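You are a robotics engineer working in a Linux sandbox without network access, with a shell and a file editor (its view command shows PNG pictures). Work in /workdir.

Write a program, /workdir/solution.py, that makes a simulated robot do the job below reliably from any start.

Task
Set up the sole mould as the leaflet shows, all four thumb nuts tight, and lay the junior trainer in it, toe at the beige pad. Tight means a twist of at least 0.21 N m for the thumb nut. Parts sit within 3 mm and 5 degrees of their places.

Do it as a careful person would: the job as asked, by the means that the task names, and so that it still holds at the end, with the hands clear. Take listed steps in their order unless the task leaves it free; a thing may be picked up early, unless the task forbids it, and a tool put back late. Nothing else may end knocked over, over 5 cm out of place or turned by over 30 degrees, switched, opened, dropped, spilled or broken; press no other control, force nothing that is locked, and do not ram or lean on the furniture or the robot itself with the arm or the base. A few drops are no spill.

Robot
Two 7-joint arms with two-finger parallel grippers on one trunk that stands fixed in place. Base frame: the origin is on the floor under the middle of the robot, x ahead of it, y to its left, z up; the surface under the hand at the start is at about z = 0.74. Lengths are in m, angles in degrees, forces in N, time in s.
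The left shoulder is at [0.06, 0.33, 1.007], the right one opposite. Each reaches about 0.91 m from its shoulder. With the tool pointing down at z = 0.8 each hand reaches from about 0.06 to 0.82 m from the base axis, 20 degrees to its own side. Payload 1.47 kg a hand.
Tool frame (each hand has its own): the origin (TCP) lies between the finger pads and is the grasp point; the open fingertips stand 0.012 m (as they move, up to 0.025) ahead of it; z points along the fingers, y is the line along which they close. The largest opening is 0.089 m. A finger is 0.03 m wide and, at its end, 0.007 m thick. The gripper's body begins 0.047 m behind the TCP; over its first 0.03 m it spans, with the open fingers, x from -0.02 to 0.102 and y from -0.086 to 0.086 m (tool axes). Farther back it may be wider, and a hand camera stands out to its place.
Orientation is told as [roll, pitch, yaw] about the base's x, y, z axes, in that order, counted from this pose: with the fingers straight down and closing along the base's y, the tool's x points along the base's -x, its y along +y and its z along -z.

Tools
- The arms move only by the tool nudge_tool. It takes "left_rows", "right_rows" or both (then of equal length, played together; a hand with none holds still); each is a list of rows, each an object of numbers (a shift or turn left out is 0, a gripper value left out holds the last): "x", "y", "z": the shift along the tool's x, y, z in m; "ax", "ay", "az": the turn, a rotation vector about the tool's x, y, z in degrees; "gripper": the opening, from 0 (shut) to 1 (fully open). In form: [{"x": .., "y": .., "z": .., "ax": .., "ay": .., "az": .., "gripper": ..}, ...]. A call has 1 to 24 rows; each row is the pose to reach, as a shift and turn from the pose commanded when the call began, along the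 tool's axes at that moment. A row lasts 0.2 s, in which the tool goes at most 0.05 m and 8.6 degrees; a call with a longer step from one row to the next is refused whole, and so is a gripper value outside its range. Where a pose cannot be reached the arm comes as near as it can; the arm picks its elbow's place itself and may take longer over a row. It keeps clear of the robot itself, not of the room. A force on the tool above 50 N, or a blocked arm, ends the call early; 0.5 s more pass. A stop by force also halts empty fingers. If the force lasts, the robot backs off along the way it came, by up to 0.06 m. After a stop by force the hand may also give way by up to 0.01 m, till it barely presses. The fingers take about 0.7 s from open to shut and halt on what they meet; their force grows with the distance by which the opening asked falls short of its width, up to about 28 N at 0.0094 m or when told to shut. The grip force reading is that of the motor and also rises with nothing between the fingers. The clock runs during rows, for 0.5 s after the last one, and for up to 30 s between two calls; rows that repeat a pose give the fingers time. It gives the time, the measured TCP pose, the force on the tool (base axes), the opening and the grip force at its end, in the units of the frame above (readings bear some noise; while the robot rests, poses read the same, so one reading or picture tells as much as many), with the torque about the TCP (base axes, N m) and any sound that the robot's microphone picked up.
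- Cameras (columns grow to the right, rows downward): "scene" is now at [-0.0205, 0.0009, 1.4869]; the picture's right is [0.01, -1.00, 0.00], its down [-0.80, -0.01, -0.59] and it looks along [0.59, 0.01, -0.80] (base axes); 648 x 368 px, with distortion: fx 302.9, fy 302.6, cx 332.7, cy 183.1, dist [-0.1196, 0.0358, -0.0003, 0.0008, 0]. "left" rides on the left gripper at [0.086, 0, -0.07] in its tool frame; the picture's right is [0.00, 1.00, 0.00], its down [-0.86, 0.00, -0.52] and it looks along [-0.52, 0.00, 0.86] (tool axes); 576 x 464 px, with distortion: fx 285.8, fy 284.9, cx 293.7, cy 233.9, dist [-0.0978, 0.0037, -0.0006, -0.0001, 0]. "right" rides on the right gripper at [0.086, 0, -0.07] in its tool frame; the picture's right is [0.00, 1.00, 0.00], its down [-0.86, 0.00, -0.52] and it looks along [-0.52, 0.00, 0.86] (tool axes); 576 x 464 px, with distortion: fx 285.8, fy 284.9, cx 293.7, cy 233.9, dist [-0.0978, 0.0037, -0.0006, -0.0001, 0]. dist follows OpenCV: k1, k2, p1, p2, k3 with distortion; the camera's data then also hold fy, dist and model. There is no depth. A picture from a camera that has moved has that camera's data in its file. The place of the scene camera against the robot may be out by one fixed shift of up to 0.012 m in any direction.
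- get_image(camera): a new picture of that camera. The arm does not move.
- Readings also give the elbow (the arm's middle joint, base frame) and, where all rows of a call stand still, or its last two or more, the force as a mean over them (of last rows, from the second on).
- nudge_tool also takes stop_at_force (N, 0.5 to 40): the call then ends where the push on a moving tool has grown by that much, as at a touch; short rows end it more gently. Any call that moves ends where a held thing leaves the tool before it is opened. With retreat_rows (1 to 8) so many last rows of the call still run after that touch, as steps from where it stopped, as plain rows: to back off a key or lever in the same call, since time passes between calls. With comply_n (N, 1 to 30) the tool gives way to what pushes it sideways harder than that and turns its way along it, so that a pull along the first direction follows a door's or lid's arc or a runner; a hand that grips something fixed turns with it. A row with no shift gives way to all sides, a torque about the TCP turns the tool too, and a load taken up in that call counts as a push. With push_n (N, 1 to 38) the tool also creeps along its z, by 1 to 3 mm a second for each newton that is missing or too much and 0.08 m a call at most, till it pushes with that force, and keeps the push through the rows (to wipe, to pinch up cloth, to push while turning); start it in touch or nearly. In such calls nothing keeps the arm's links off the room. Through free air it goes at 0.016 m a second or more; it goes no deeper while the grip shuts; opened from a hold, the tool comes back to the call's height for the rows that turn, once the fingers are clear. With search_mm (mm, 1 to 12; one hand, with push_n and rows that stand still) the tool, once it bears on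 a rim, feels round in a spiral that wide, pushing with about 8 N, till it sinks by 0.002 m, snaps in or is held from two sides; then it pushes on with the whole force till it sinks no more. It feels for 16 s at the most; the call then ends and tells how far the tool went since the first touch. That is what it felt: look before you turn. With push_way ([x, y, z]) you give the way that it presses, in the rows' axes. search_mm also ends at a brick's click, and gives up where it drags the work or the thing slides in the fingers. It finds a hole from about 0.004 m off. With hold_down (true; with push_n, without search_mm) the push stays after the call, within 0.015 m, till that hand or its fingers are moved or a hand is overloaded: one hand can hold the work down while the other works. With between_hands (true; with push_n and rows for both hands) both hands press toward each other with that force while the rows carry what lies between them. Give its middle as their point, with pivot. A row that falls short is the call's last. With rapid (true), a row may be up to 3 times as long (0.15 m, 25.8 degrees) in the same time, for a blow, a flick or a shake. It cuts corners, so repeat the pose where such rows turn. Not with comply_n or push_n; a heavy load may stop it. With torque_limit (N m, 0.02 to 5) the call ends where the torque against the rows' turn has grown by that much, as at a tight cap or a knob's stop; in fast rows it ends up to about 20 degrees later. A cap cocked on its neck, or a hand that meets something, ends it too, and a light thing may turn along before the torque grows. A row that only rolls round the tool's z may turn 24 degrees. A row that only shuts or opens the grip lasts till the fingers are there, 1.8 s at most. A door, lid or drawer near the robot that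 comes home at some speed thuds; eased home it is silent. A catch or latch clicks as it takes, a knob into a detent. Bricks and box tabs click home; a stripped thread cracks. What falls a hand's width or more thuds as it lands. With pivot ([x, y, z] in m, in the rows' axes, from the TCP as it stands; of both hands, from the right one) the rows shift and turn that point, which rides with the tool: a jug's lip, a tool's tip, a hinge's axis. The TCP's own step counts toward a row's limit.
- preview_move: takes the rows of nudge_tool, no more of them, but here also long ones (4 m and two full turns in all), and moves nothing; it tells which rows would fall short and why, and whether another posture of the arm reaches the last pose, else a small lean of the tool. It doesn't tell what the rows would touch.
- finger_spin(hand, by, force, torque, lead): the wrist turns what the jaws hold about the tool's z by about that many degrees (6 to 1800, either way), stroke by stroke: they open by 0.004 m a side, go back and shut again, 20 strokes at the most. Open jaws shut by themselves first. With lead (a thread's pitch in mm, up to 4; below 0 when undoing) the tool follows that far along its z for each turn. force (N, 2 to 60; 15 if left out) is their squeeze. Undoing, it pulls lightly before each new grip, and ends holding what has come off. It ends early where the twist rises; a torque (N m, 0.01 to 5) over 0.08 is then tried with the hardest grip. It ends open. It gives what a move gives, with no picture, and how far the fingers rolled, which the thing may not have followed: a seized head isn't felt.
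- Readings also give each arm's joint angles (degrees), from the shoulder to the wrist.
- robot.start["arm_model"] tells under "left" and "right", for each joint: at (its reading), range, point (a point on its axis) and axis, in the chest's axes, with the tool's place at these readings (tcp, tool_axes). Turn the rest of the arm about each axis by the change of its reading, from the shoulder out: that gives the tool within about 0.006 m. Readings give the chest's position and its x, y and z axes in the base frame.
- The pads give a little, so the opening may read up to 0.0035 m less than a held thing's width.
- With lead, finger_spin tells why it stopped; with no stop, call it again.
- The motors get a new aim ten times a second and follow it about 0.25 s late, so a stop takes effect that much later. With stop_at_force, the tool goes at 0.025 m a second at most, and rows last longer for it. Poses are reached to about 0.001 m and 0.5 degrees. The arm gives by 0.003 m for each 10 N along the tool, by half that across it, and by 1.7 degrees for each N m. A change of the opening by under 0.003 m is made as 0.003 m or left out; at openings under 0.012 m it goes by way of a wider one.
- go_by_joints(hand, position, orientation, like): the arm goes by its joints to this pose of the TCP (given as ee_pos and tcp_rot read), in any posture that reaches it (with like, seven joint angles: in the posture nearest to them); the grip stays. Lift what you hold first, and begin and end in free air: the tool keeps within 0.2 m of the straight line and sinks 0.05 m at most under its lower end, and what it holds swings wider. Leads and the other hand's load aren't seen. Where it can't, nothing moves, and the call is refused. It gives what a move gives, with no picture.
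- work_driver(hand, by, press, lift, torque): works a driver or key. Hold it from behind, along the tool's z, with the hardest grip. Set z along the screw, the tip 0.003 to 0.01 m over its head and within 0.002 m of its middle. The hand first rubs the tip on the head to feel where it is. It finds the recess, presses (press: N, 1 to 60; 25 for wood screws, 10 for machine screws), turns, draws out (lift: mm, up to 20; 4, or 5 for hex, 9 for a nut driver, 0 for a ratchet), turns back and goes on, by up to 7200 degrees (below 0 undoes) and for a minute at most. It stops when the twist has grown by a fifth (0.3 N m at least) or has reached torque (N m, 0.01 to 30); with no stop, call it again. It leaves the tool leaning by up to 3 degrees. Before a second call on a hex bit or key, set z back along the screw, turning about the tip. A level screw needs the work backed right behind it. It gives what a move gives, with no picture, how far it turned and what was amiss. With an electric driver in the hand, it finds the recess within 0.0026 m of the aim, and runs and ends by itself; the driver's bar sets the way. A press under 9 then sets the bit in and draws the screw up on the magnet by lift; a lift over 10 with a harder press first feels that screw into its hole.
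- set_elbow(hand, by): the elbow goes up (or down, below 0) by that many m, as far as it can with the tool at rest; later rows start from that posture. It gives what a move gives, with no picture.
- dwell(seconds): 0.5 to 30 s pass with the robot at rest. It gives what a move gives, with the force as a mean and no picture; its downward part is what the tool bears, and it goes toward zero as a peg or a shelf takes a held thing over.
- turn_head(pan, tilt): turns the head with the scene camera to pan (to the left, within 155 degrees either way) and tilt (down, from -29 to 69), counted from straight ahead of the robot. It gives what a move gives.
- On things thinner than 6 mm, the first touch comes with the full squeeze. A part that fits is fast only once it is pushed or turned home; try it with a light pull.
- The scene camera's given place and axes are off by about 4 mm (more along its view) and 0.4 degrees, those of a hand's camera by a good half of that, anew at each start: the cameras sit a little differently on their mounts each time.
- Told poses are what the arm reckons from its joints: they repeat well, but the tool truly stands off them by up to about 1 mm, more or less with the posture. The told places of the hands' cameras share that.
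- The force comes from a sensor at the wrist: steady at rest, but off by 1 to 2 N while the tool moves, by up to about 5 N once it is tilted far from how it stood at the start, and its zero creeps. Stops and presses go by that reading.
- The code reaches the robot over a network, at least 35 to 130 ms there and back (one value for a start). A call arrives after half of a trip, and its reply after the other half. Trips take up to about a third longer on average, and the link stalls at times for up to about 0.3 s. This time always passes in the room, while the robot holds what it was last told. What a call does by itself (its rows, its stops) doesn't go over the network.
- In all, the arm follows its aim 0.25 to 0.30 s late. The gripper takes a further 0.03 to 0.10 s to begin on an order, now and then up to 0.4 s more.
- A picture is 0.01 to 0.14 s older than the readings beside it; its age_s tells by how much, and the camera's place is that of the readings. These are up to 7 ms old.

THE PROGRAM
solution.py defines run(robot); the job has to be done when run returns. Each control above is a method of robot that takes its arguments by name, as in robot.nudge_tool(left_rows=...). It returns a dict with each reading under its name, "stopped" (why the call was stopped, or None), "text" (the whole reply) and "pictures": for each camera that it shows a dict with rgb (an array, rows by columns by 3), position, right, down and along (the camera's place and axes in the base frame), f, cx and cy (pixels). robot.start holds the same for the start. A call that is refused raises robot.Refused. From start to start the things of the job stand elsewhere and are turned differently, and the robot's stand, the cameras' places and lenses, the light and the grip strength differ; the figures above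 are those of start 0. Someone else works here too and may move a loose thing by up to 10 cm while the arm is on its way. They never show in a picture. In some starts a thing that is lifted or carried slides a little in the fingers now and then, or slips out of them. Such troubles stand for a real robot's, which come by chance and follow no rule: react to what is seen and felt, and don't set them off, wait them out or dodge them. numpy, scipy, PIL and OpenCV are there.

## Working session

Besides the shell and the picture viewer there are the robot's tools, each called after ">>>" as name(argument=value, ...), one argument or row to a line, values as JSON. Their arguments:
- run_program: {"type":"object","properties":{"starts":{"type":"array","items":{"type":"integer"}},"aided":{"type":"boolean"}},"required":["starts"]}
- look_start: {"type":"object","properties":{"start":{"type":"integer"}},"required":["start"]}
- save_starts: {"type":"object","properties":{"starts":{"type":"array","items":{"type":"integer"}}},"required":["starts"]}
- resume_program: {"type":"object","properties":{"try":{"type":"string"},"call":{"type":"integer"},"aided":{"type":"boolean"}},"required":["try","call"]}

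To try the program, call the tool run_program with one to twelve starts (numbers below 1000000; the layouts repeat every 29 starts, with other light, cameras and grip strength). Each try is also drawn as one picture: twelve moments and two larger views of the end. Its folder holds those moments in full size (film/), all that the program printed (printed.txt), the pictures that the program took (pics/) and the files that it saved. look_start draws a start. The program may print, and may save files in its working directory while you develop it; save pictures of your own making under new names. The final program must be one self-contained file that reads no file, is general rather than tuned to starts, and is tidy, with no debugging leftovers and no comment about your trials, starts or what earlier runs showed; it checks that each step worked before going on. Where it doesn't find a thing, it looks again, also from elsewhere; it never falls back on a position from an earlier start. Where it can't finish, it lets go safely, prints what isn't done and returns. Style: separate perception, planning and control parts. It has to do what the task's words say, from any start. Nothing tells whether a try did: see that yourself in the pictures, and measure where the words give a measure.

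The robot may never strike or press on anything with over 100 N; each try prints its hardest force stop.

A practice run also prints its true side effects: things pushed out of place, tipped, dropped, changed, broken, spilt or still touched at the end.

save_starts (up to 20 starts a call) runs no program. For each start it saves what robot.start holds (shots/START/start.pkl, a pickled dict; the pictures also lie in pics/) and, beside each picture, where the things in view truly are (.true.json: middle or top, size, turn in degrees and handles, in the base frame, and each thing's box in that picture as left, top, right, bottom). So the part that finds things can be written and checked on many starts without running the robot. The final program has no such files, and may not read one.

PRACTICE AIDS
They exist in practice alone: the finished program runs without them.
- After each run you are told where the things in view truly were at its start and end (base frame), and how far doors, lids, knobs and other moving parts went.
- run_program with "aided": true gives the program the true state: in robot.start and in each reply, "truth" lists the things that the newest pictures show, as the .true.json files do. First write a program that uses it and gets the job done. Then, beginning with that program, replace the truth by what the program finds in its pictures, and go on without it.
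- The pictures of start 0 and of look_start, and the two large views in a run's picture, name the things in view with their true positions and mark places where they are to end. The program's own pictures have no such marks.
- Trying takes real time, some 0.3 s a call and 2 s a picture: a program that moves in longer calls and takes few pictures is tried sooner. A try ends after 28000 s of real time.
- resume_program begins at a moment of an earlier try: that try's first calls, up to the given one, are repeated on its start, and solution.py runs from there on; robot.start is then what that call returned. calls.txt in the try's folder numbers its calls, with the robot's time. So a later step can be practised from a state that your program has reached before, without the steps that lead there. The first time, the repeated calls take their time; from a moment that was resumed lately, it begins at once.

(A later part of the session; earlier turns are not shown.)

>>> run_program(
  starts=[0],
)

```text
start 0: the program ran to its end; ended at 240 s after 65 calls; force stops 0; side effects: none; picture: runs/006_start0/film.png
truly, at the start (base frame, m): brown sole pad middle [0.495, -0.24, 0.745], turned -90.0 degrees; wall block middle [0.766, 0.233, 0.752], turned 3.0 degrees; wall block middle [0.767, 0.29, 0.752], turned -146.0 degrees; wall block middle [0.889, 0.321, 0.752], turned -23.0 degrees; wall block middle [0.502, 0.534, 0.752], turned -100.0 degrees; wall block middle [0.351, 0.391, 0.752], turned -170.0 degrees; wall block middle [0.833, 0.401, 0.752], turned -77.0 degrees; slotted cover middle [0.759, -0.054, 0.744], turned 175.0 degrees; slotted cover middle [0.623, -0.115, 0.744], turned -102.0 degrees; yellow side pad middle [0.419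, -0.109, 0.765], turned -99.0 degrees; yellow side pad middle [0.433, -0.17, 0.765], turned -87.0 degrees; grey heel pad middle [0.397, 0.288, 0.761], turned 179.0 degrees; beige toe pad middle [0.599, 0.27, 0.761], turned -138.0 degrees; heel clamp plate middle [0.441, 0.424, 0.755], turned -92.0 degrees; toe clamp plate middle [0.637, 0.567, 0.743], turned -27.0 degrees; junior trainer middle [0.575, -0.391, 0.791], turned -59.0 degrees
truly, at the end (base frame, m): brown sole pad middle [0.495, -0.24, 0.745], turned -90.0 degrees; wall block middle [0.766, 0.233, 0.752], turned 3.0 degrees; wall block middle [0.767, 0.29, 0.752], turned -146.0 degrees; wall block middle [0.889, 0.321, 0.752], turned -23.0 degrees; wall block middle [0.502, 0.534, 0.752], turned -100.0 degrees; wall block middle [0.351, 0.391, 0.752], turned -170.0 degrees; wall block middle [0.833, 0.401, 0.752], turned -77.0 degrees; slotted cover middle [0.759, -0.054, 0.744], turned 175.0 degrees; slotted cover middle [0.623, -0.115, 0.744], turned -102.0 degrees; yellow side pad middle [0.419, -0.109, 0.765], turned -99.0 degrees; yellow side pad middle [0.433, -0.17, 0.765], turned -87.0 degrees; grey heel pad middle [0.397, 0.288, 0.761], turned 179.0 degrees; beige toe pad middle [0.599, 0.27, 0.761], turned -138.0 degrees; heel clamp plate middle [0.441, 0.424, 0.755], turned -92.0 degrees; toe clamp plate middle [0.637, 0.567, 0.743], turned -27.0 degrees; junior trainer middle [0.575, -0.391, 0.791], turned -59.0 degrees
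  -0.09 -0.13 -0.13]
0.5 [ 0.11  0.38  0.05 -0.01 -0.16 -0.18]
0.5 [ 0.07  0.86 -0.26  0.07 -0.12 -0.22]
0.5 [ 0.65  0.68 -0.04  0.02 -0.08  0.19]
0.5 [ 0.45  0.1   0.76 -0.02 -0.14  0.12]
hop [ 0.51 -0.07  0.73  0.15 -0.12  0.12]
hop [0.57 0.15 1.01 0.29 0.02 0.18]
hop [ 0.64  0.57  0.21  0.19 -0.11  0.07]
hop [ 0.58  0.34  0.55  0.07 -0.22 -0.04]
hop [ 0.7   0.03  0.74  0.08 -0.1  -0.3 ]
hop [ 0.76 -0.22  0.01  0.15 -0.1  -0.01]
hop6 [ 0.63 -0.27  0.79 -0.19 -0.04 -0.13]
hop6 [ 0.27 -0.41  0.31 -0.12  0.16 -0.02]
hop6 [ 0.59  0.58 -0.13  0.07  0.01 -0.08]
hop6 [ 0.7   0.72  0.43  0.23 -0.07 -0.04]
hop6 [ 0.78  0.25 -0.12  0.07  0.12 -0.1 ]
hop6 [ 0.04  0.89 -0.04  0.1  -0.23 -0.  ]
[(array([ 0.71, -0.24,  0.74]), np.float64(1.0)), (array([ 0.75, -0.34,  0.74]), np.float64(1.0)), (array([ 0.65, -0.25,  0.74]), np.float64(0.9424641132354736))]
down t 55.4 p [0.6524, -0.2491, 0.7693] F [0.0, -0.3, 0.3] T [0.03, 0.0, 0.01] w 0.044 0.0 None []
closed t 56.4 p [0.6522, -0.2483, 0.769] F [0.4, 0.0, 0.4] T [0.03, 0.01, 0.0] w 0.0267 27.6 None []
lifted t 57.7 p [0.6518, -0.2482, 0.8696] F [0.1, 0.2, -0.6] T [-0.02, 0.02, -0.01] w 0.0267 27.8 None []
held [ 0.  0. 29.] [ 0.85 -0.58 30.04] 0.9793103448275863 0.12141280080941996
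off [-0.27 -0.18  4.71]
touch t 65.2 p [0.4064, 0.0296, 0.8428] F [-0.1, 0.3, 0.4] T [0.01, 0.02, -0.01] w 0.0267 28.0 stopped in row 8 (right hand): the force on the tool changed by as much as was asked; the commanded pose now lies on the row's line, as far along as the tool got []
off [-0.03  0.46 -6.89]
spin t 84.4 p [0.4067, 0.0296, 0.841] F [0.3, -0.1, 0.5] T [0.01, 0.04, 0.0] w 0.0412 0.0 None ['fingers rolled: 360.0', 'strokes: 3']
nut [-0.49  0.42 -8.37] 1.0
spin t 112.4 p [0.4066, 0.0298, 0.84] F [0.4, -0.1, 0.4] T [0.01, 0.06, -0.01] w 0.0412 0.0 None ['fingers rolled: 360.0', 'strokes: 3']
nut [-0.58  0.42 -8.82] 1.0
spin t 172.6 p [0.4069, 0.0301, 0.8371] F [0.6, -0.2, 0.5] T [0.03, 0.1, 0.0] w 0.0412 0.1 None ['fingers rolled: 890.0', 'strokes: 6']
nut [ -0.16   0.08 -12.18] 1.0
spin t 226.7 p [0.4069, 0.0301, 0.8341] F [0.4, -0.1, 0.4] T [0.0, 0.07, 0.0] w 0.0412 0.0 the twist at the wrist rose to the torque asked for ['fingers rolled: 533.0', 'strokes: 6']
nut [ -0.17   0.21 -14.58] 0.9894736842105263
spin t 238.4 p [0.4072, 0.0303, 0.8338] F [0.3, -0.3, 0.2] T [0.04, 0.06, 0.0] w 0.0412 0.1 the twist at the wrist rose to the torque asked for ['fingers rolled: 1.0', 'strokes: 2']
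nut [ -0.01   0.04 -14.41] 0.9894736842105263
```

```bash
cd /workdir && ls -la dev dev/parts && wc -l dev/parts/*.py dev/*.py
```

```text
dev:
total 108
drwxr-xr-x 3 agent agent  4096 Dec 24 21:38 .
drwxr-xr-x 8 agent agent  4096 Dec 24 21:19 ..
-rw-r--r-- 1 agent agent  2733 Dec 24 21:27 ba.py
-rw-r--r-- 1 agent agent   336 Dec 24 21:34 build.py
-rw-r--r-- 1 agent agent  1642 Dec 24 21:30 colours.py
-rw-r--r-- 1 agent agent  4716 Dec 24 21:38 exp1.py
-rw-r--r-- 1 agent agent  1787 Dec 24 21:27 fitbase.py
-rw-r--r-- 1 agent agent  4220 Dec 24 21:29 fitparts.py
-rw-r--r-- 1 agent agent  2112 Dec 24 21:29 fitpins.py
-rw-r--r-- 1 agent agent  2836 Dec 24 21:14 lib0.py
-rw-r--r-- 1 agent agent  2740 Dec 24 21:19 lib1.py
-rw-r--r-- 1 agent agent   318 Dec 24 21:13 mont.py
-rw-r--r-- 1 agent agent   793 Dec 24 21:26 orth.py
drwxr-xr-x 2 agent agent  4096 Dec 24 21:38 parts
-rw-r--r-- 1 agent agent 29879 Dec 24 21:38 sol.py
-rw-r--r-- 1 agent agent  1360 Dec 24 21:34 t_det.py
-rw-r--r-- 1 agent agent   389 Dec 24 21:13 truth.py
-rw-r--r-- 1 agent agent   291 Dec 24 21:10 up.py

dev/parts:
total 44
drwxr-xr-x 2 agent agent  4096 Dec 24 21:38 .
drwxr-xr-x 3 agent agent  4096 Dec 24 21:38 ..
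-rw-r--r-- 1 agent agent  2243 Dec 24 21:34 a_geometry.py
-rw-r--r-- 1 agent agent  9396 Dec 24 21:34 b_models.py
-rw-r--r-- 1 agent agent 16337 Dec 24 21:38 c_perception.py
-rw-r--r-- 1 agent agent  1905 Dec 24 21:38 d_kin.py
   86 dev/parts/a_geometry.py
  184 dev/parts/b_models.py
  303 dev/parts/c_perception.py
   39 dev/parts/d_kin.py
   45 dev/ba.py
    6 dev/build.py
   22 dev/colours.py
   63 dev/exp1.py
   30 dev/fitbase.py
   51 dev/fitparts.py
   37 dev/fitpins.py
   49 dev/lib0.py
   51 dev/lib1.py
    8 dev/mont.py
   14 dev/orth.py
  610 dev/sol.py
   20 dev/t_det.py
    8 dev/truth.py
    7 dev/up.py
 1633 total
```

```bash
cd /workdir && cat dev/parts/a_geometry.py dev/parts/b_models.py
```

```text
"""Set up the sole mould in the leaflet's order and lay the junior trainer in it.

The file has five parts: geometry, models of the things, perception, planning and control,
followed by the job itself. Poses are 4 x 4 matrices in the robot's base frame, lengths are
in metres (millimetres in the drawings of the parts) and angles in degrees.
"""
import copy
import itertools
from dataclasses import dataclass, field

import cv2
import numpy as np
from scipy.interpolate import CubicSpline
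from scipy.spatial.transform import Rotation

# ======================================================================================
# Geometry
# ======================================================================================

MM = 0.001
UP = np.array([0.0, 0.0, 1.0])
TABLE_Z = 0.74
HANDS = ("left", "right")


def turn(vector):
    """Rotation matrix of a rotation vector in degrees."""
    return Rotation.from_rotvec(np.asarray(vector, float), degrees=True).as_matrix()


def turn_vector(matrix):
    return Rotation.from_matrix(matrix[..., :3, :3]).as_rotvec(degrees=True)


def make_pose(position=(0, 0, 0), rotation=np.eye(3)):
    pose = np.eye(4)
    pose[:3, :3], pose[:3, 3] = rotation, position
    return pose


def flat_pose(x, y, z, yaw=0.0):
    return make_pose((x, y, z), turn(UP * yaw))


def inverse(pose):
    return make_pose(-pose[:3, :3].T @ pose[:3, 3], pose[:3, :3].T)


def apply(pose, points):
    return np.asarray(points) @ pose[:3, :3].T + pose[:3, 3]


def shifted(pose, shift):
    return make_pose(pose[:3, 3] + shift, pose[:3, :3])


def raised(pose, height):
    return shifted(pose, UP * height)


def yaw_of(pose):
    return np.degrees(np.arctan2(pose[1, 0], pose[0, 0]))


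def tilt_of(pose):
    return np.degrees(np.arccos(np.clip(pose[2, 2], -1, 1)))


def wrap(angle):
    return (angle + 180) % 360 - 180


def unit(vector):
    return vector / np.maximum(np.linalg.norm(vector, axis=-1, keepdims=True), 1e-12)


def gap(first, second):
    """Distance and angle between two poses."""
    return (np.linalg.norm(first[:3, 3] - second[:3, 3]),
            np.linalg.norm(turn_vector(inverse(first) @ second)))


def at_height(points, z):
    return np.column_stack([points, np.full(len(points), z)])


# ======================================================================================
# Models: the parts, the mould and the gripper
# ======================================================================================


def circle(x, y, radius):
    angle = np.linspace(0, 2 * np.pi, 24, endpoint=False)
    return np.column_stack([x + radius * np.cos(angle), y + radius * np.sin(angle)])


def rounded(corners, radius):
    """A polygon with its corners rounded off."""
    corners, points = np.asarray(corners, float), []
    for before, corner, after in zip(np.roll(corners, 1, 0), corners, np.roll(corners, -1, 0)):
        start, end = corner + unit(before - corner) * radius, corner + unit(after - corner) * radius
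        if unit(corner - before) @ unit(after - corner) > 0.9:
            points.append(corner)
        else:
            points += [start, 0.3 * (start + end) + 0.4 * corner, end]
    return np.array(points)


def oblong(x, y, width, length, radius=0.5):
    return rounded(np.array([(-1, -1), (1, -1), (1, 1), (-1, 1)]) * (width / 2, length / 2) + (x, y), radius)


def mirrored(half):
    """The closed outline of a symmetric shape, from its half at positive x."""
    half = np.asarray(half, float)
    return np.vstack([half, half[half[:, 0] > 0][::-1] * (-1, 1)])


def quarter(radii):
    """A smooth quarter curve from +y to +x, given by its radii at even angles."""
    angle = np.linspace(0, np.pi / 2, 19)
    radius = CubicSpline(np.linspace(0, np.pi / 2, len(radii)), radii)(angle)
    return np.column_stack([radius * np.sin(angle), radius * np.cos(angle)])


def horseshoe(bay, back_x, side_y, mouth_x):
    """Outline of an end pad or a clamp plate, with its back toward +y."""
    half = np.vstack([quarter(bay) - (0, 45), [(mouth_x, -51), (58, -51), (58, side_y), (back_x, 51)]])
    return rounded(mirrored(half), 2.8)


def sole_outline():
    side = [(29.7, -70), (29.5, -55), (29.7, -40), (30.3, -25), (31.9, -10), (33.9, 5), (35.2, 20),
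            (36.1, 35), (36.3, 50), (36.1, 60)]
    heel = quarter([24.5, 24.8, 25.5, 26.6, 27.9, 29.0, 29.7]) * (1, -1) - (0, 85)
    toe = quarter([38.7, 39.9, 39.9, 38.7, 37.2, 35.8, 34.9, 34.3, 34.5, 35.1])[::-1] + (0, 70)
    return mirrored(np.vstack([heel, side, toe]))


def oval(y, half_width, half_length, power=2.8):
    ring = circle(0, 0, 1)
    ring = np.vstack([ring, ring @ turn(UP * 7.5)[:2, :2].T])
    ring = ring[np.argsort(np.arctan2(ring[:, 1], ring[:, 0]))]
    ring /= (np.abs(ring) ** power).sum(1, keepdims=True) ** (1 / power)
    return ring * (half_width, half_length) + (0, y)


def along_outline(outline, z, spacing):
    """Evenly spaced rows of (point, tangent) round a closed outline, from mm into metres."""
    closed = np.vstack([outline, outline[:1]])
    length = np.r_[0, np.cumsum(np.linalg.norm(np.diff(closed, axis=0), axis=1))]
    count = max(10, int(length[-1] / spacing))
    where = (np.arange(count) + 0.5) * length[-1] / count

    def point(distance):
        return np.column_stack([np.interp(distance % length[-1], length, closed[:, k]) for k in (0, 1)])

    tangent = unit(point(where + 0.6) - point(where - 0.6))
    return np.hstack([at_height(point(where), z) * MM, at_height(tangent, 0)])


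def inside_outline(outline, holes, spacing, margin):
    """Grid points (mm) that lie at least the margin inside the outline and outside the holes."""
    def depth(polygon, point):
        return cv2.pointPolygonTest(polygon.astype(np.float32), point, True)

    xs, ys = (np.arange(-count, count + 1) * spacing for count in np.abs(outline).max(0) // spacing)
    return np.array([point for point in itertools.product(xs.tolist(), ys.tolist())
                     if depth(outline, point) >= margin and all(depth(h, point) <= -margin for h in holes)])


@dataclass(eq=False)
class Shape:
    """A kind of thing, drawn in mm with the origin under its middle and +y toward the mould's toe."""
    name: str
    colour: str
    height: float
    outline: np.ndarray                         # of the top face
    holes: list = field(default_factory=list)
    marks: list = field(default_factory=list)   # further visible outlines, as (outline, z)
    bulk: list = None                           # what it fills, as (outline, top), if not a prism
    symmetry: int = 1                           # turns that leave it alike; 0 for a round thing
    tilts: bool = False                         # may rest askew on the rails

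    def __post_init__(self):
        self.top = self.height * MM
        self.radius = np.linalg.norm(self.outline, axis=1).max() * MM
        self.bulk = self.bulk or [(self.outline, self.height)]
        spacing = np.clip(self.radius / MM / 22, 1.5, 5.0)
        rims = [along_outline(self.outline, self.height, spacing)]
        rims += [along_outline(hole, self.height, spacing * 0.6) for hole in self.holes]
        self.rim_count = len(rims[0])
        self.edges = np.vstack(rims + [along_outline(line, z, spacing * 0.6) for line, z in self.marks])
        self.face = at_height(inside_outline(self.outline, self.holes, 1.8 * spacing, 2.0), self.height) * MM

    def alike(self, pose):
        """All poses in which the thing looks as it does in this one."""
        count = self.symmetry or 24
        return [pose @ flat_pose(0, 0, 0, 360 * k / count) for k in range(count)]


HEEL_BAY = np.array([41.0, 41.05, 41.1, 41.15, 41.1, 40.8, 40.1, 39.1, 38.0, 37.4])
TOE_BAY = np.array([40.6, 41.6, 42.05, 41.7, 41.0, 40.3, 39.9, 39.9, 40.5, 41.7])
HEEL_HOLES = [circle(x, -27, 4.8) for x in (-30, 30)]
TOE_HOLES = [circle(x, 25, 4.8) for x in (-37, 37)]
KEYHOLE = mirrored([(0, -41.3), (3.6, -40.3), (6.3, -37.6), (7.2, -34), (6.3, -30.4), (4, -28), (4, -12)])
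TRAINER_SOLE = mirrored([(0, -114), (18, -110), (31, -95), (33, -70), (33, -25), (39, 15), (41, 50),
                         (36, 80), (22, 104), (0, 114)])

SOLE_PAD = Shape("sole pad", "brown", 10, sole_outline(), [circle(0, y, 3.6) for y in (-75, 50)])
BLOCK = Shape("wall block", "steel", 24, oblong(0, 0, 22, 34, 2), [circle(0, 0, 3.4)], symmetry=2)
COVER = Shape("slotted cover", "steel", 9, oblong(0, 0, 30, 172, 3),
              [circle(0, -75, 3.6), circle(0, 75, 3.6), oblong(0, 0, 13.8, 119.8, 5)], symmetry=2)
SIDE_PAD = Shape("yellow side pad", "yellow", 50, oblong(0, 0, 18, 132, 4),
                 [circle(0, y, 3.6) for y in (-45, 45)], symmetry=2)
TOE_PAD = Shape("beige toe pad", "beige", 42, horseshoe(TOE_BAY, 47.3, 33, 42.7), TOE_HOLES)
HEEL_PAD = Shape("grey heel pad", "grey", 42, horseshoe(HEEL_BAY, 40, 21, 37.4) * (1, -1), HEEL_HOLES)
TOE_PLATE = Shape("toe clamp plate", "steel", 6, horseshoe(TOE_BAY + 2, 47.3, 33, 44.7),
                  TOE_HOLES + [oblong(0, 26, 8.8, 28, 4.3)], tilts=True)
HEEL_PLATE = Shape("heel clamp plate", "steel", 6, horseshoe(HEEL_BAY + 2, 40, 21, 39.4) * (1, -1),
                   HEEL_HOLES + [KEYHOLE], tilts=True)
NUT = Shape("thumb nut", "brass", 18, circle(0, 0, 13.75), [circle(0, 0, 4.15)], symmetry=0)
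TRAINER = Shape("junior trainer", "last", 101, oval(-58, 16, 36), marks=[(circle(0, -71, 7.3), 101)],
                bulk=[(TRAINER_SOLE, 52), (oval(-25, 29, 85), 76), (oval(-52, 24, 50), 101)])

MOULD_TOP = 16
STUDS = [(-37, 146), (37, 146), (-30, -148), (30, -148)]
PINS = ([(0, 50, 25), (0, -75, 25)]
        + [(x, y, 33) for x in (-54, 54) for y in (-45, 45)]
        + [(x, y, 52) for x in (-81, 81) for y in (-75, 75)])
STUD_TOP = 80
RACKS = [oblong(x, 0, 32.2, 130.4) for x in (-81, 81)]
POCKETS = [(x, y) for x in (-81, 81) for y in (42, 0, -42)]
BOLTS = [circle(x, y, 9.4) for x in (-88, 88) for y in (-162, 162)]
MOULD = Shape("mould base", "dark", MOULD_TOP, oblong(0, 0, 209.7, 359.7),
              marks=([(rack, 26) for rack in RACKS] + [(bolt, 18.6) for bolt in BOLTS]
                     + [(oblong(x, y, 23.8, 36), 26) for x, y in POCKETS]
                     + [(circle(x, y, 1.8), z) for x, y, z in PINS]
                     + [(circle(x, y, 2.9), STUD_TOP) for x, y in STUDS]),
              bulk=([(oblong(0, 0, 210, 360), MOULD_TOP)] + [(rack, 26) for rack in RACKS]
                    + [(bolt, 25) for bolt in BOLTS] + [(circle(x, y, 3), z) for x, y, z in PINS]
                    + [(circle(x, y, 4), STUD_TOP) for x, y in STUDS]))

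FULL_OPENING = 0.0887
CAMERA_PLACE = np.array([0.086, 0.0, -0.07])
CAMERA_PITCH = 31.0


def fingertip(opening):
    """How far the fingertips stand ahead of the TCP; they swing forward as they close."""
    return np.interp(opening / MM, [0, 8, 22, 36, 53.3, 70.7, 88.7],
                     [24.6, 25.2, 25.3, 24.7, 22.5, 18.5, 12.5]) * MM


def finger_boxes(opening):
    """Both fingers and their links as (low corner, high corner) in the tool frame."""
    inner, tip = opening / MM / 2, fingertip(opening) / MM
    boxes = np.array([[(-15, inner, tip - 18), (15, inner + 7, tip)],
                      [(-15, inner, tip - 39), (15, inner + 12, tip - 18)],
                      [(-16, inner - 2, tip - 56), (16, inner + 16, tip - 38)],
                      [(-14, inner, -60), (14, inner + 42, tip - 53)]]) * MM
    return np.vstack([boxes, np.sort(boxes * (1, -1, 1), axis=1)])


BODY_BOXES = np.array([[(-20, -55, -77), (38, 55, -50)],
                       [(-42, -60, -160), (42, 60, -72)],
                       [(62, -25, -120), (102, 25, -47)],
                       [(-55, -55, -290), (55, 55, -160)]]) * MM
```

```bash
cd /workdir && cat dev/parts/c_perception.py dev/parts/d_kin.py
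```

```text
# ======================================================================================
# Perception
# ======================================================================================

# Colours as ranges of (warmth, greenness, brightness): log ratios against the table's colour.
COLOURS = {
    "brown": ((0.95, 1.8), (-0.5, -0.17), (-1.6, -0.2)),
    "steel": ((0.25, 0.66), (-0.07, 0.07), (-0.5, 1.0)),
    "grey": ((0.24, 0.5), (-0.1, 0.04), (-0.55, 0.3)),
    "beige": ((0.58, 0.95), (-0.03, 0.13), (-0.15, 0.8)),
    "yellow": ((1.1, 3.2), (0.22, 1.2), (0.02, 0.8)),
    "brass": ((0.8, 3.2), (0.12, 1.2), (-0.55, 0.8)),
    "last": ((0.3, 0.72), (0.04, 0.2), (-0.05, 0.9)),
    "dark": ((0.17, 0.6), (-0.14, 0.05), (-1.7, -0.25)),
    "wood": ((0.9, 1.6), (-0.12, 0.12), (-0.9, 0.3)),
    "paper": ((0.3, 0.62), (-0.08, 0.06), (0.08, 1.0)),
}


def sample(image, pixels, interpolation=cv2.INTER_LINEAR):
    """The image's values at an array of (column, row) places; zero outside it."""
    flat = np.clip(pixels, -9, 9999).astype(np.float32).reshape(-1, 2)
    count = len(flat)
    grid = np.vstack([flat, np.zeros((-count % 512, 2), np.float32)]).reshape(-1, 512, 2)
    values = cv2.remap(image, grid, None, interpolation).reshape((-1,) + image.shape[2:])
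    return values[:count].reshape(pixels.shape[:-1] + image.shape[2:])


class View:
    """One picture of a hand camera, with the camera's pose and what the gripper hides."""

    def __init__(self, picture, opening, mount=np.eye(4), table_colour=None):
        axes = np.column_stack([picture[name] for name in ("right", "down", "along")])
        self.told = make_pose(picture["position"], Rotation.from_matrix(axes).as_matrix())
        self.pose = self.told @ mount
        self.focal = np.array([picture["f"], picture.get("fy", picture["f"])])
        self.centre = np.array([picture["cx"], picture["cy"]])
        self.distortion = np.array(picture.get("dist", np.zeros(5)), float)
        self.image = cv2.GaussianBlur(np.asarray(picture["rgb"], np.float32), (0, 0), 0.6)
        self.free = self._not_gripper(opening)
        self.table_colour = self._table_colour() if table_colour is None else table_colour
        red, green, blue = cv2.split(np.log((cv2.GaussianBlur(self.image, (0, 0), 0.6) + 1) / self.table_colour))
        self.tone = np.dstack([red - blue, green - (red + blue) / 2, green])

    def _not_gripper(self, opening):
        lens = make_pose(CAMERA_PLACE, turn((0, -CAMERA_PITCH, 0)) @ turn((0, 0, 90)))
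        hidden = np.zeros(self.image.shape[:2], np.uint8)
        for box in finger_boxes(opening):
            corners = apply(inverse(lens), list(itertools.product(*box.T)))
            corners[:, 2] = np.maximum(corners[:, 2], np.linalg.norm(corners[:, :2], axis=1) / 1.55)
            cv2.fillConvexPoly(hidden, cv2.convexHull(self._pixels(corners).round().astype(np.int32)), 1)
        hidden[int(self.centre[1] + 0.665 * self.focal[1]):] = 1
        hidden[0] = hidden[:, 0] = hidden[:, -1] = 1
        return 1 - cv2.dilate(hidden, np.ones((11, 11), np.uint8))

    def _table_colour(self):
        red, green, blue = cv2.split(self.image + 1)
        table = (self.free > 0) & (blue > 1.15 * red) & (blue < 1.8 * red) & (blue > 1.03 * green) & (green > 60)
        return np.median(self.image[table if table.sum() > 500 else self.free > 0] + 1, axis=0)

    def _pixels(self, local):
        depth = np.maximum(local[..., 2], 1e-4)
        x, y = local[..., 0] / depth, local[..., 1] / depth
        k1, k2, p1, p2, k3 = self.distortion
        r2 = x * x + y * y
        gain = 1 + r2 * (k1 + r2 * (k2 + r2 * k3))
        bent = np.stack([x * gain + 2 * p1 * x * y + p2 * (r2 + 2 * x * x),
                         y * gain + p1 * (r2 + 2 * y * y) + 2 * p2 * x * y], -1)
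        return np.where((r2 < 2.6)[..., None], bent * self.focal + self.centre, -99.0)

    def project(self, points):
        return self._pixels((points - self.pose[:3, 3]) @ self.pose[:3, :3])

    def shows(self, points):
        return sample(self.free, self.project(points), cv2.INTER_NEAREST) > 0

    def mask(self, colour):
        low, high = np.array(COLOURS[colour]).T
        inside = ((self.tone > low) & (self.tone < high)).all(2)
        if colour in ("steel", "brass", "last", "beige", "paper"):
            inside |= self.image.min(2) > 225      # glare
        return (inside & (self.free > 0)).astype(np.float32)

    def match_edges(self, points, tangents, reach):
        """For each model point, the picture's edge across it: (found, normal, offset in pixels)."""
        pixels = self.project(points)
        along = unit(self.project(points + 1e-4 * tangents) - pixels)
        normal = along[:, ::-1] * (1, -1)
        steps = np.arange(-reach - 1, reach + 1.01, 0.25)
        line = pixels[:, None] + normal[:, None] * steps[:, None]
        profile = sum(sample(self.image, line + k * along[:, None], cv2.INTER_CUBIC) for k in (-1, 0, 1)) / 3
        slope = np.linalg.norm(profile[:, 4:] - profile[:, :-4], axis=2)
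        before, here, after, steps = slope[:, :-2], slope[:, 1:-1], slope[:, 2:], steps[3:-3]
        merit = np.minimum(here, 25) * np.exp(-0.85 * (steps / reach) ** 2) * ((here >= before) & (here > after))
        best = np.arange(len(points)), merit.argmax(1)
        bend = np.minimum(before[best] - 2 * here[best] + after[best], -1e-6)
        offset = steps[best[1]] + np.clip(0.125 * (before[best] - after[best]) / bend, -0.25, 0.25)
        return self.shows(points) & (merit[best] > 0) & (here[best] > 7), normal, offset

    def edge_equations(self, edges, pose, reach):
        """Matched model points, the change of their offsets as they move, offsets and weights."""
        points = apply(pose, edges[:, :3])
        found, normal, offset = self.match_edges(points, edges[:, 3:] @ pose[:3, :3].T, reach)
        points, normal, offset = points[found], normal[found], offset[found]
        pixels = self.project(points)
        slopes = np.column_stack([((self.project(points + step) - pixels) * normal).sum(1) / 1e-5
                                  for step in np.eye(3) * 1e-5])
        weight = (np.abs(slopes).max(1, initial=0) < 1e5) / np.sqrt(1 + (4 * offset / reach) ** 2) / (0.6 * reach)
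        return points, slopes, offset, weight


@dataclass(eq=False)
class Sighting:
    """A thing, its pose, and how well the pictures bear that out."""
    shape: Shape
    pose: np.ndarray
    support: float = 0.0      # share of its visible edges that the picture has
    shown: float = 0.0        # share of its edges that is in view

    @property
    def place(self):
        return self.pose[:3, 3]


def motion_rows(points, slopes, frame):
    """How edge offsets follow a shift (mm) and turn (degrees) of the points in the given frame."""
    local, slopes = apply(inverse(frame), points), slopes @ frame[:3, :3]
    return np.hstack([slopes * MM, np.cross(local, slopes) * np.radians(1)])


def motion_pose(motion):
    return make_pose(motion[:3] * MM, turn(motion[3:]))


def fit_pose(shape, pose, views, spread, frame=None, start=None, reaches=(5, 4, 3, 2, 1.5, 1.5)):
    """Moves a pose until the shape's edges lie on those of the pictures.

    The spread says how far it may go (mm, then degrees) along and about the axes of the frame.
    """
    frame = pose @ make_pose(UP * shape.top) if frame is None else frame
    local, spread = inverse(frame) @ pose, np.asarray(spread, float)
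    motion = np.zeros(6) if start is None else np.array(start, float)
    for reach in reaches:
        moved = frame @ motion_pose(motion)
        rows, targets = [np.diag(1 / spread)], [-motion / spread]
        for view in views:
            points, slopes, offset, weight = view.edge_equations(shape.edges, moved @ local, reach)
            rows.append(motion_rows(points, slopes, make_pose(moved[:3, 3], frame[:3, :3])) * weight[:, None])
            targets.append(offset * weight)
        motion += np.linalg.lstsq(np.vstack(rows), np.concatenate(targets), rcond=None)[0]
    return judge(shape, frame @ motion_pose(motion) @ local, views)


def judge(shape, pose, views):
    """How well the pictures bear out the shape at this pose, by its edges and its colour."""
    points, tangents = apply(pose, shape.edges[:, :3]), shape.edges[:, 3:] @ pose[:3, :3].T
    face = apply(pose, shape.face)
    rim = np.arange(len(points)) < shape.rim_count
    hits, seen, coloured, shown = np.zeros(len(points)), np.zeros(len(points)), [], 0.0
    for view in views:
        found, _, offset = view.match_edges(points, tangents, 2)
        hits += found & (np.abs(offset) < 0.8)
        seen += view.shows(points)
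        shown = max(shown, view.shows(points).mean())
        coloured.append(sample(view.mask(shape.colour), view.project(face))[view.shows(face)])
    coloured = np.concatenate(coloured)
    if not seen[rim].any() or not len(coloured):
        return Sighting(shape, pose)
    support = hits[rim].sum() / seen[rim].sum()
    if seen[~rim].sum() >= 5:
        support = 0.6 * support + 0.4 * hits[~rim].sum() / seen[~rim].sum()
    return Sighting(shape, pose, support * min(1.0, coloured.mean() / 0.6), shown)


class Overhead:
    """A picture redrawn as seen from above on a level plane, as colour and edge-direction layers."""

    def __init__(self, view, colour, z, low, high, cell):
        self.low, self.cell = np.asarray(low, float), cell
        counts = np.ceil((np.asarray(high) - low) / cell).astype(int)
        xs, ys = (self.low[k] + (np.arange(2 * counts[k]) - 0.5) * cell / 2 for k in (0, 1))
        pixels = view.project(np.dstack(np.meshgrid(xs, ys) + (np.full((len(ys), len(xs)), z),)))
        image = cv2.GaussianBlur(sample(view.image, pixels), (0, 0), 0.8)
        free = sample(view.free, pixels, cv2.INTER_NEAREST).astype(np.float32)
        dx, dy = (cv2.Sobel(image, cv2.CV_32F, *order) / 8 for order in ((1, 0), (0, 1)))
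        strength = (dx * dx + dy * dy).sum(2) + 40
        inner = cv2.erode(free, np.ones((7, 7), np.uint8))
        layers = np.dstack([sample(view.mask(colour), pixels) + 0.25 * (1 - free),
                            inner * (dx * dx - dy * dy).sum(2) / strength,
                            inner * (2 * dx * dy).sum(2) / strength])
        self.layers = cv2.GaussianBlur(cv2.resize(layers, tuple(counts), interpolation=cv2.INTER_AREA), (0, 0), 0.7)

    def template(self, shape, yaw):
        half = int(shape.radius / self.cell) + 4
        rotation = turn(UP * yaw)[:2, :2]
        face = np.zeros((2 * half + 1, 2 * half + 1), np.uint8)
        cv2.fillPoly(face, [np.round((line @ rotation.T * MM / self.cell + half) * 16).astype(np.int32)
                            for line in [shape.outline] + shape.holes], 1, shift=4)
        around = cv2.dilate(face, np.ones((5, 5), np.uint8)) - face
        template = np.zeros(face.shape + (3,), np.float32)
        template[..., 0] = face / face.sum() - 0.7 * around / around.sum()
        edges = shape.edges[np.abs(shape.edges[:, 2] - shape.top) < 0.011]
        columns, rows = np.round(edges[:, :2] @ rotation.T / self.cell + half).astype(int).T
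        angle = 2 * (np.arctan2(edges[:, 4], edges[:, 3]) + np.radians(yaw + 90))
        np.add.at(template[..., 1], (rows, columns), np.cos(angle) / len(edges))
        np.add.at(template[..., 2], (rows, columns), np.sin(angle) / len(edges))
        return template

    def best_places(self, shape, count):
        """The best matches of the shape's top face, as (x, y, yaw)."""
        span = 360 / shape.symmetry if shape.symmetry else 1
        yaws = np.linspace(0, span, int(span / np.degrees(2.2 * self.cell / shape.radius)) + 1, endpoint=False)
        score, angle = np.full(self.layers.shape[:2], -1.0, np.float32), np.zeros(self.layers.shape[:2])
        for yaw in yaws:
            template = self.template(shape, yaw)
            padded = cv2.copyMakeBorder(self.layers, *[len(template) // 2] * 4, cv2.BORDER_CONSTANT)
            match = cv2.matchTemplate(padded, template, cv2.TM_CCORR)
            angle[match > score] = yaw
            score = np.maximum(score, match)
        places = []
        while len(places) < count and score.max() > 0.65:
            row, column = np.unravel_index(score.argmax(), score.shape)
            places.append((*(self.low + np.array([column, row]) * self.cell), angle[row, column]))
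            cv2.circle(score, (int(column), int(row)), int(0.014 / self.cell), -1.0, -1)
        return places


ON_TABLE = (20, 20, 0.4, 0.3, 0.3, 20)
ON_RAILS = (20, 20, 12, 12, 12, 20)
GOOD_SUPPORT = 0.62


def settle(shape, pose, views):
    """Fits a thing that lies about at this pose; a plate is tried askew as well."""
    if not shape.tilts:
        return fit_pose(shape, pose, views, ON_TABLE)
    starts = [(0, 0, 0, 0, 0, 0), (0, 0, -12, 0, 0, 0)]
    starts += [(0, 0, 0, x, y, 0) for x, y in ((9, 0), (-9, 0), (0, 9), (0, -9))]
    eye, middle = views[0].pose[:3, 3], apply(pose, UP * shape.top)
    sightings = []
    for start in starts:
        along_ray = (middle - eye) / (middle - eye)[2] * start[2]
        start = np.r_[along_ray @ pose[:3, :3], start[3:]]
        sightings.append(fit_pose(shape, pose, views, ON_RAILS, start=start, reaches=(8, 6, 5, 4, 3, 2, 1.5, 1.5)))
    return max(sightings, key=lambda sighting: sighting.support)


def detect(shape, view, count=1, near=None, within=0.42, floor=TABLE_Z):
    """Finds up to so many things of this shape that stand on the floor, best first."""
    floor = floor + (0.012 if shape.tilts else 0.0)
    near = view.pose[:2, 3] if near is None else np.asarray(near)[:2]
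    cell = np.clip(shape.radius / 36, 0.001, 0.004)
    rough = Overhead(view, shape.colour, floor + shape.top, near - within - shape.radius,
                     near + within + shape.radius, 0.004)
    rows, columns = np.nonzero(rough.layers[..., 0] > 0.45)
    if not len(rows):
        return []
    places = rough.low + np.column_stack([columns, rows]) * rough.cell
    margin = 0.01 + np.linalg.norm(shape.face[:, :2].mean(0))
    overhead = Overhead(view, shape.colour, floor + shape.top, places.min(0) - margin, places.max(0) + margin, cell)
    sightings = [settle(shape, flat_pose(x, y, floor, yaw), [view])
                 for x, y, yaw in overhead.best_places(shape, count + 2)]
    sightings = [s for s in sightings if s.support > GOOD_SUPPORT and s.shown > 0.55
                 and np.linalg.norm(s.place[:2] - near) < within]
    return distinct(sightings)[:count]


def overlap(first, second):
    """Whether two sightings claim the same space."""
    small, large = sorted((first, second), key=lambda sighting: sighting.shape.radius)
    points = apply(inverse(large.pose) @ small.pose, small.shape.face)[:, :2] / MM
    outline = large.shape.outline.astype(np.float32)
    return np.mean([cv2.pointPolygonTest(outline, point.tolist(), False) > 0 for point in points[::3]]) > 0.35


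def distinct(sightings):
    """Of sightings that claim the same space, keeps the best."""
    kept = []
    for sighting in sorted(sightings, key=lambda s: -s.support * (0.6 + 0.4 * s.shown)):
        if not any(overlap(sighting, other) for other in kept):
            kept.append(sighting)
    return kept


def calibrate(views, mould_pose):
    """From views of the mould at several turns of the hand: the camera's mounting error and the mould's pose."""
    spread = np.array([3, 3, 3, 0.3, 0.3, 0.3, 10, 10, 0.5, 0.05, 0.05, 3])
    motion, frame = np.zeros(12), flat_pose(*mould_pose[:2, 3], TABLE_Z, yaw_of(mould_pose))
    for reach in (8, 8, 6, 6, 4, 4, 3, 2, 2, 1.5, 1.5):
        pose = frame @ motion_pose(motion[6:])
        rows, targets = [np.diag(1 / spread)], [-motion / spread]
        for view in views:
            view.pose = view.told @ motion_pose(motion[:6])
            points, slopes, offset, weight = view.edge_equations(MOULD.edges, pose, reach)
            both = np.hstack([-motion_rows(points, slopes, view.pose), motion_rows(points, slopes, pose)])
            rows.append(both * weight[:, None])
            targets.append(offset * weight)
        motion += np.linalg.lstsq(np.vstack(rows), np.concatenate(targets), rcond=None)[0]
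    for view in views:
        view.pose = view.told @ motion_pose(motion[:6])
    return motion_pose(motion[:6]), judge(MOULD, frame @ motion_pose(motion[6:]), views)


# ======================================================================================
# Planning
# ======================================================================================

SHOULDERS = {"left": np.array([0.06, 0.33, 1.007]), "right": np.array([0.06, -0.33, 1.007])}
UPPER_ARM, FOREARM = 0.2977, 0.3512
WRIST_BACK, WRIST_ASIDE = 0.247, 0.076      # the wrist's middle, from the TCP


def lean_of(pose):
    """The level rotation vector that takes a tool pointing straight down to this direction."""
    axis = np.cross(-UP, pose[:3, 2])
    return unit(axis) * np.degrees(np.arctan2(np.linalg.norm(axis), -pose[2, 2]))


def wrist_of(hand, position, along):
    """The wrist's middle from the shoulder, and the direction across the tool away from the shoulder."""
    flange = position - WRIST_BACK * along - SHOULDERS[hand]
    outward = unit(flange - (flange * along).sum(-1, keepdims=True) * along)
    return flange - WRIST_ASIDE * outward, outward


def posture(hand, poses):
    """For tool poses: the arm's stretch (m), the wrist's bend and its roll (0 with the camera outward)."""
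    across, along, position = poses[..., :3, 0], poses[..., :3, 2], poses[..., :3, 3]
    wrist, outward = wrist_of(hand, position, along)
    stretch = np.linalg.norm(wrist, axis=-1)
    corner = np.arccos(np.clip((FOREARM ** 2 + stretch ** 2 - UPPER_ARM ** 2) / (2 * FOREARM * stretch), -1, 1))
    bend = np.degrees(np.arctan2((wrist * outward).sum(-1), (wrist * along).sum(-1)) - corner) - 12.7
    roll = np.degrees(np.arctan2((np.cross(outward, across) * along).sum(-1), (outward * across).sum(-1)))
    return stretch, bend, roll


def tool_pose(hand, position, lean=np.zeros(3), roll=0.0):
    along = turn(lean) @ -UP
    across = turn(along * roll) @ wrist_of(hand, np.asarray(position), along)[1]
    return make_pose(position, np.column_stack([across, np.cross(along, across), along]))
```

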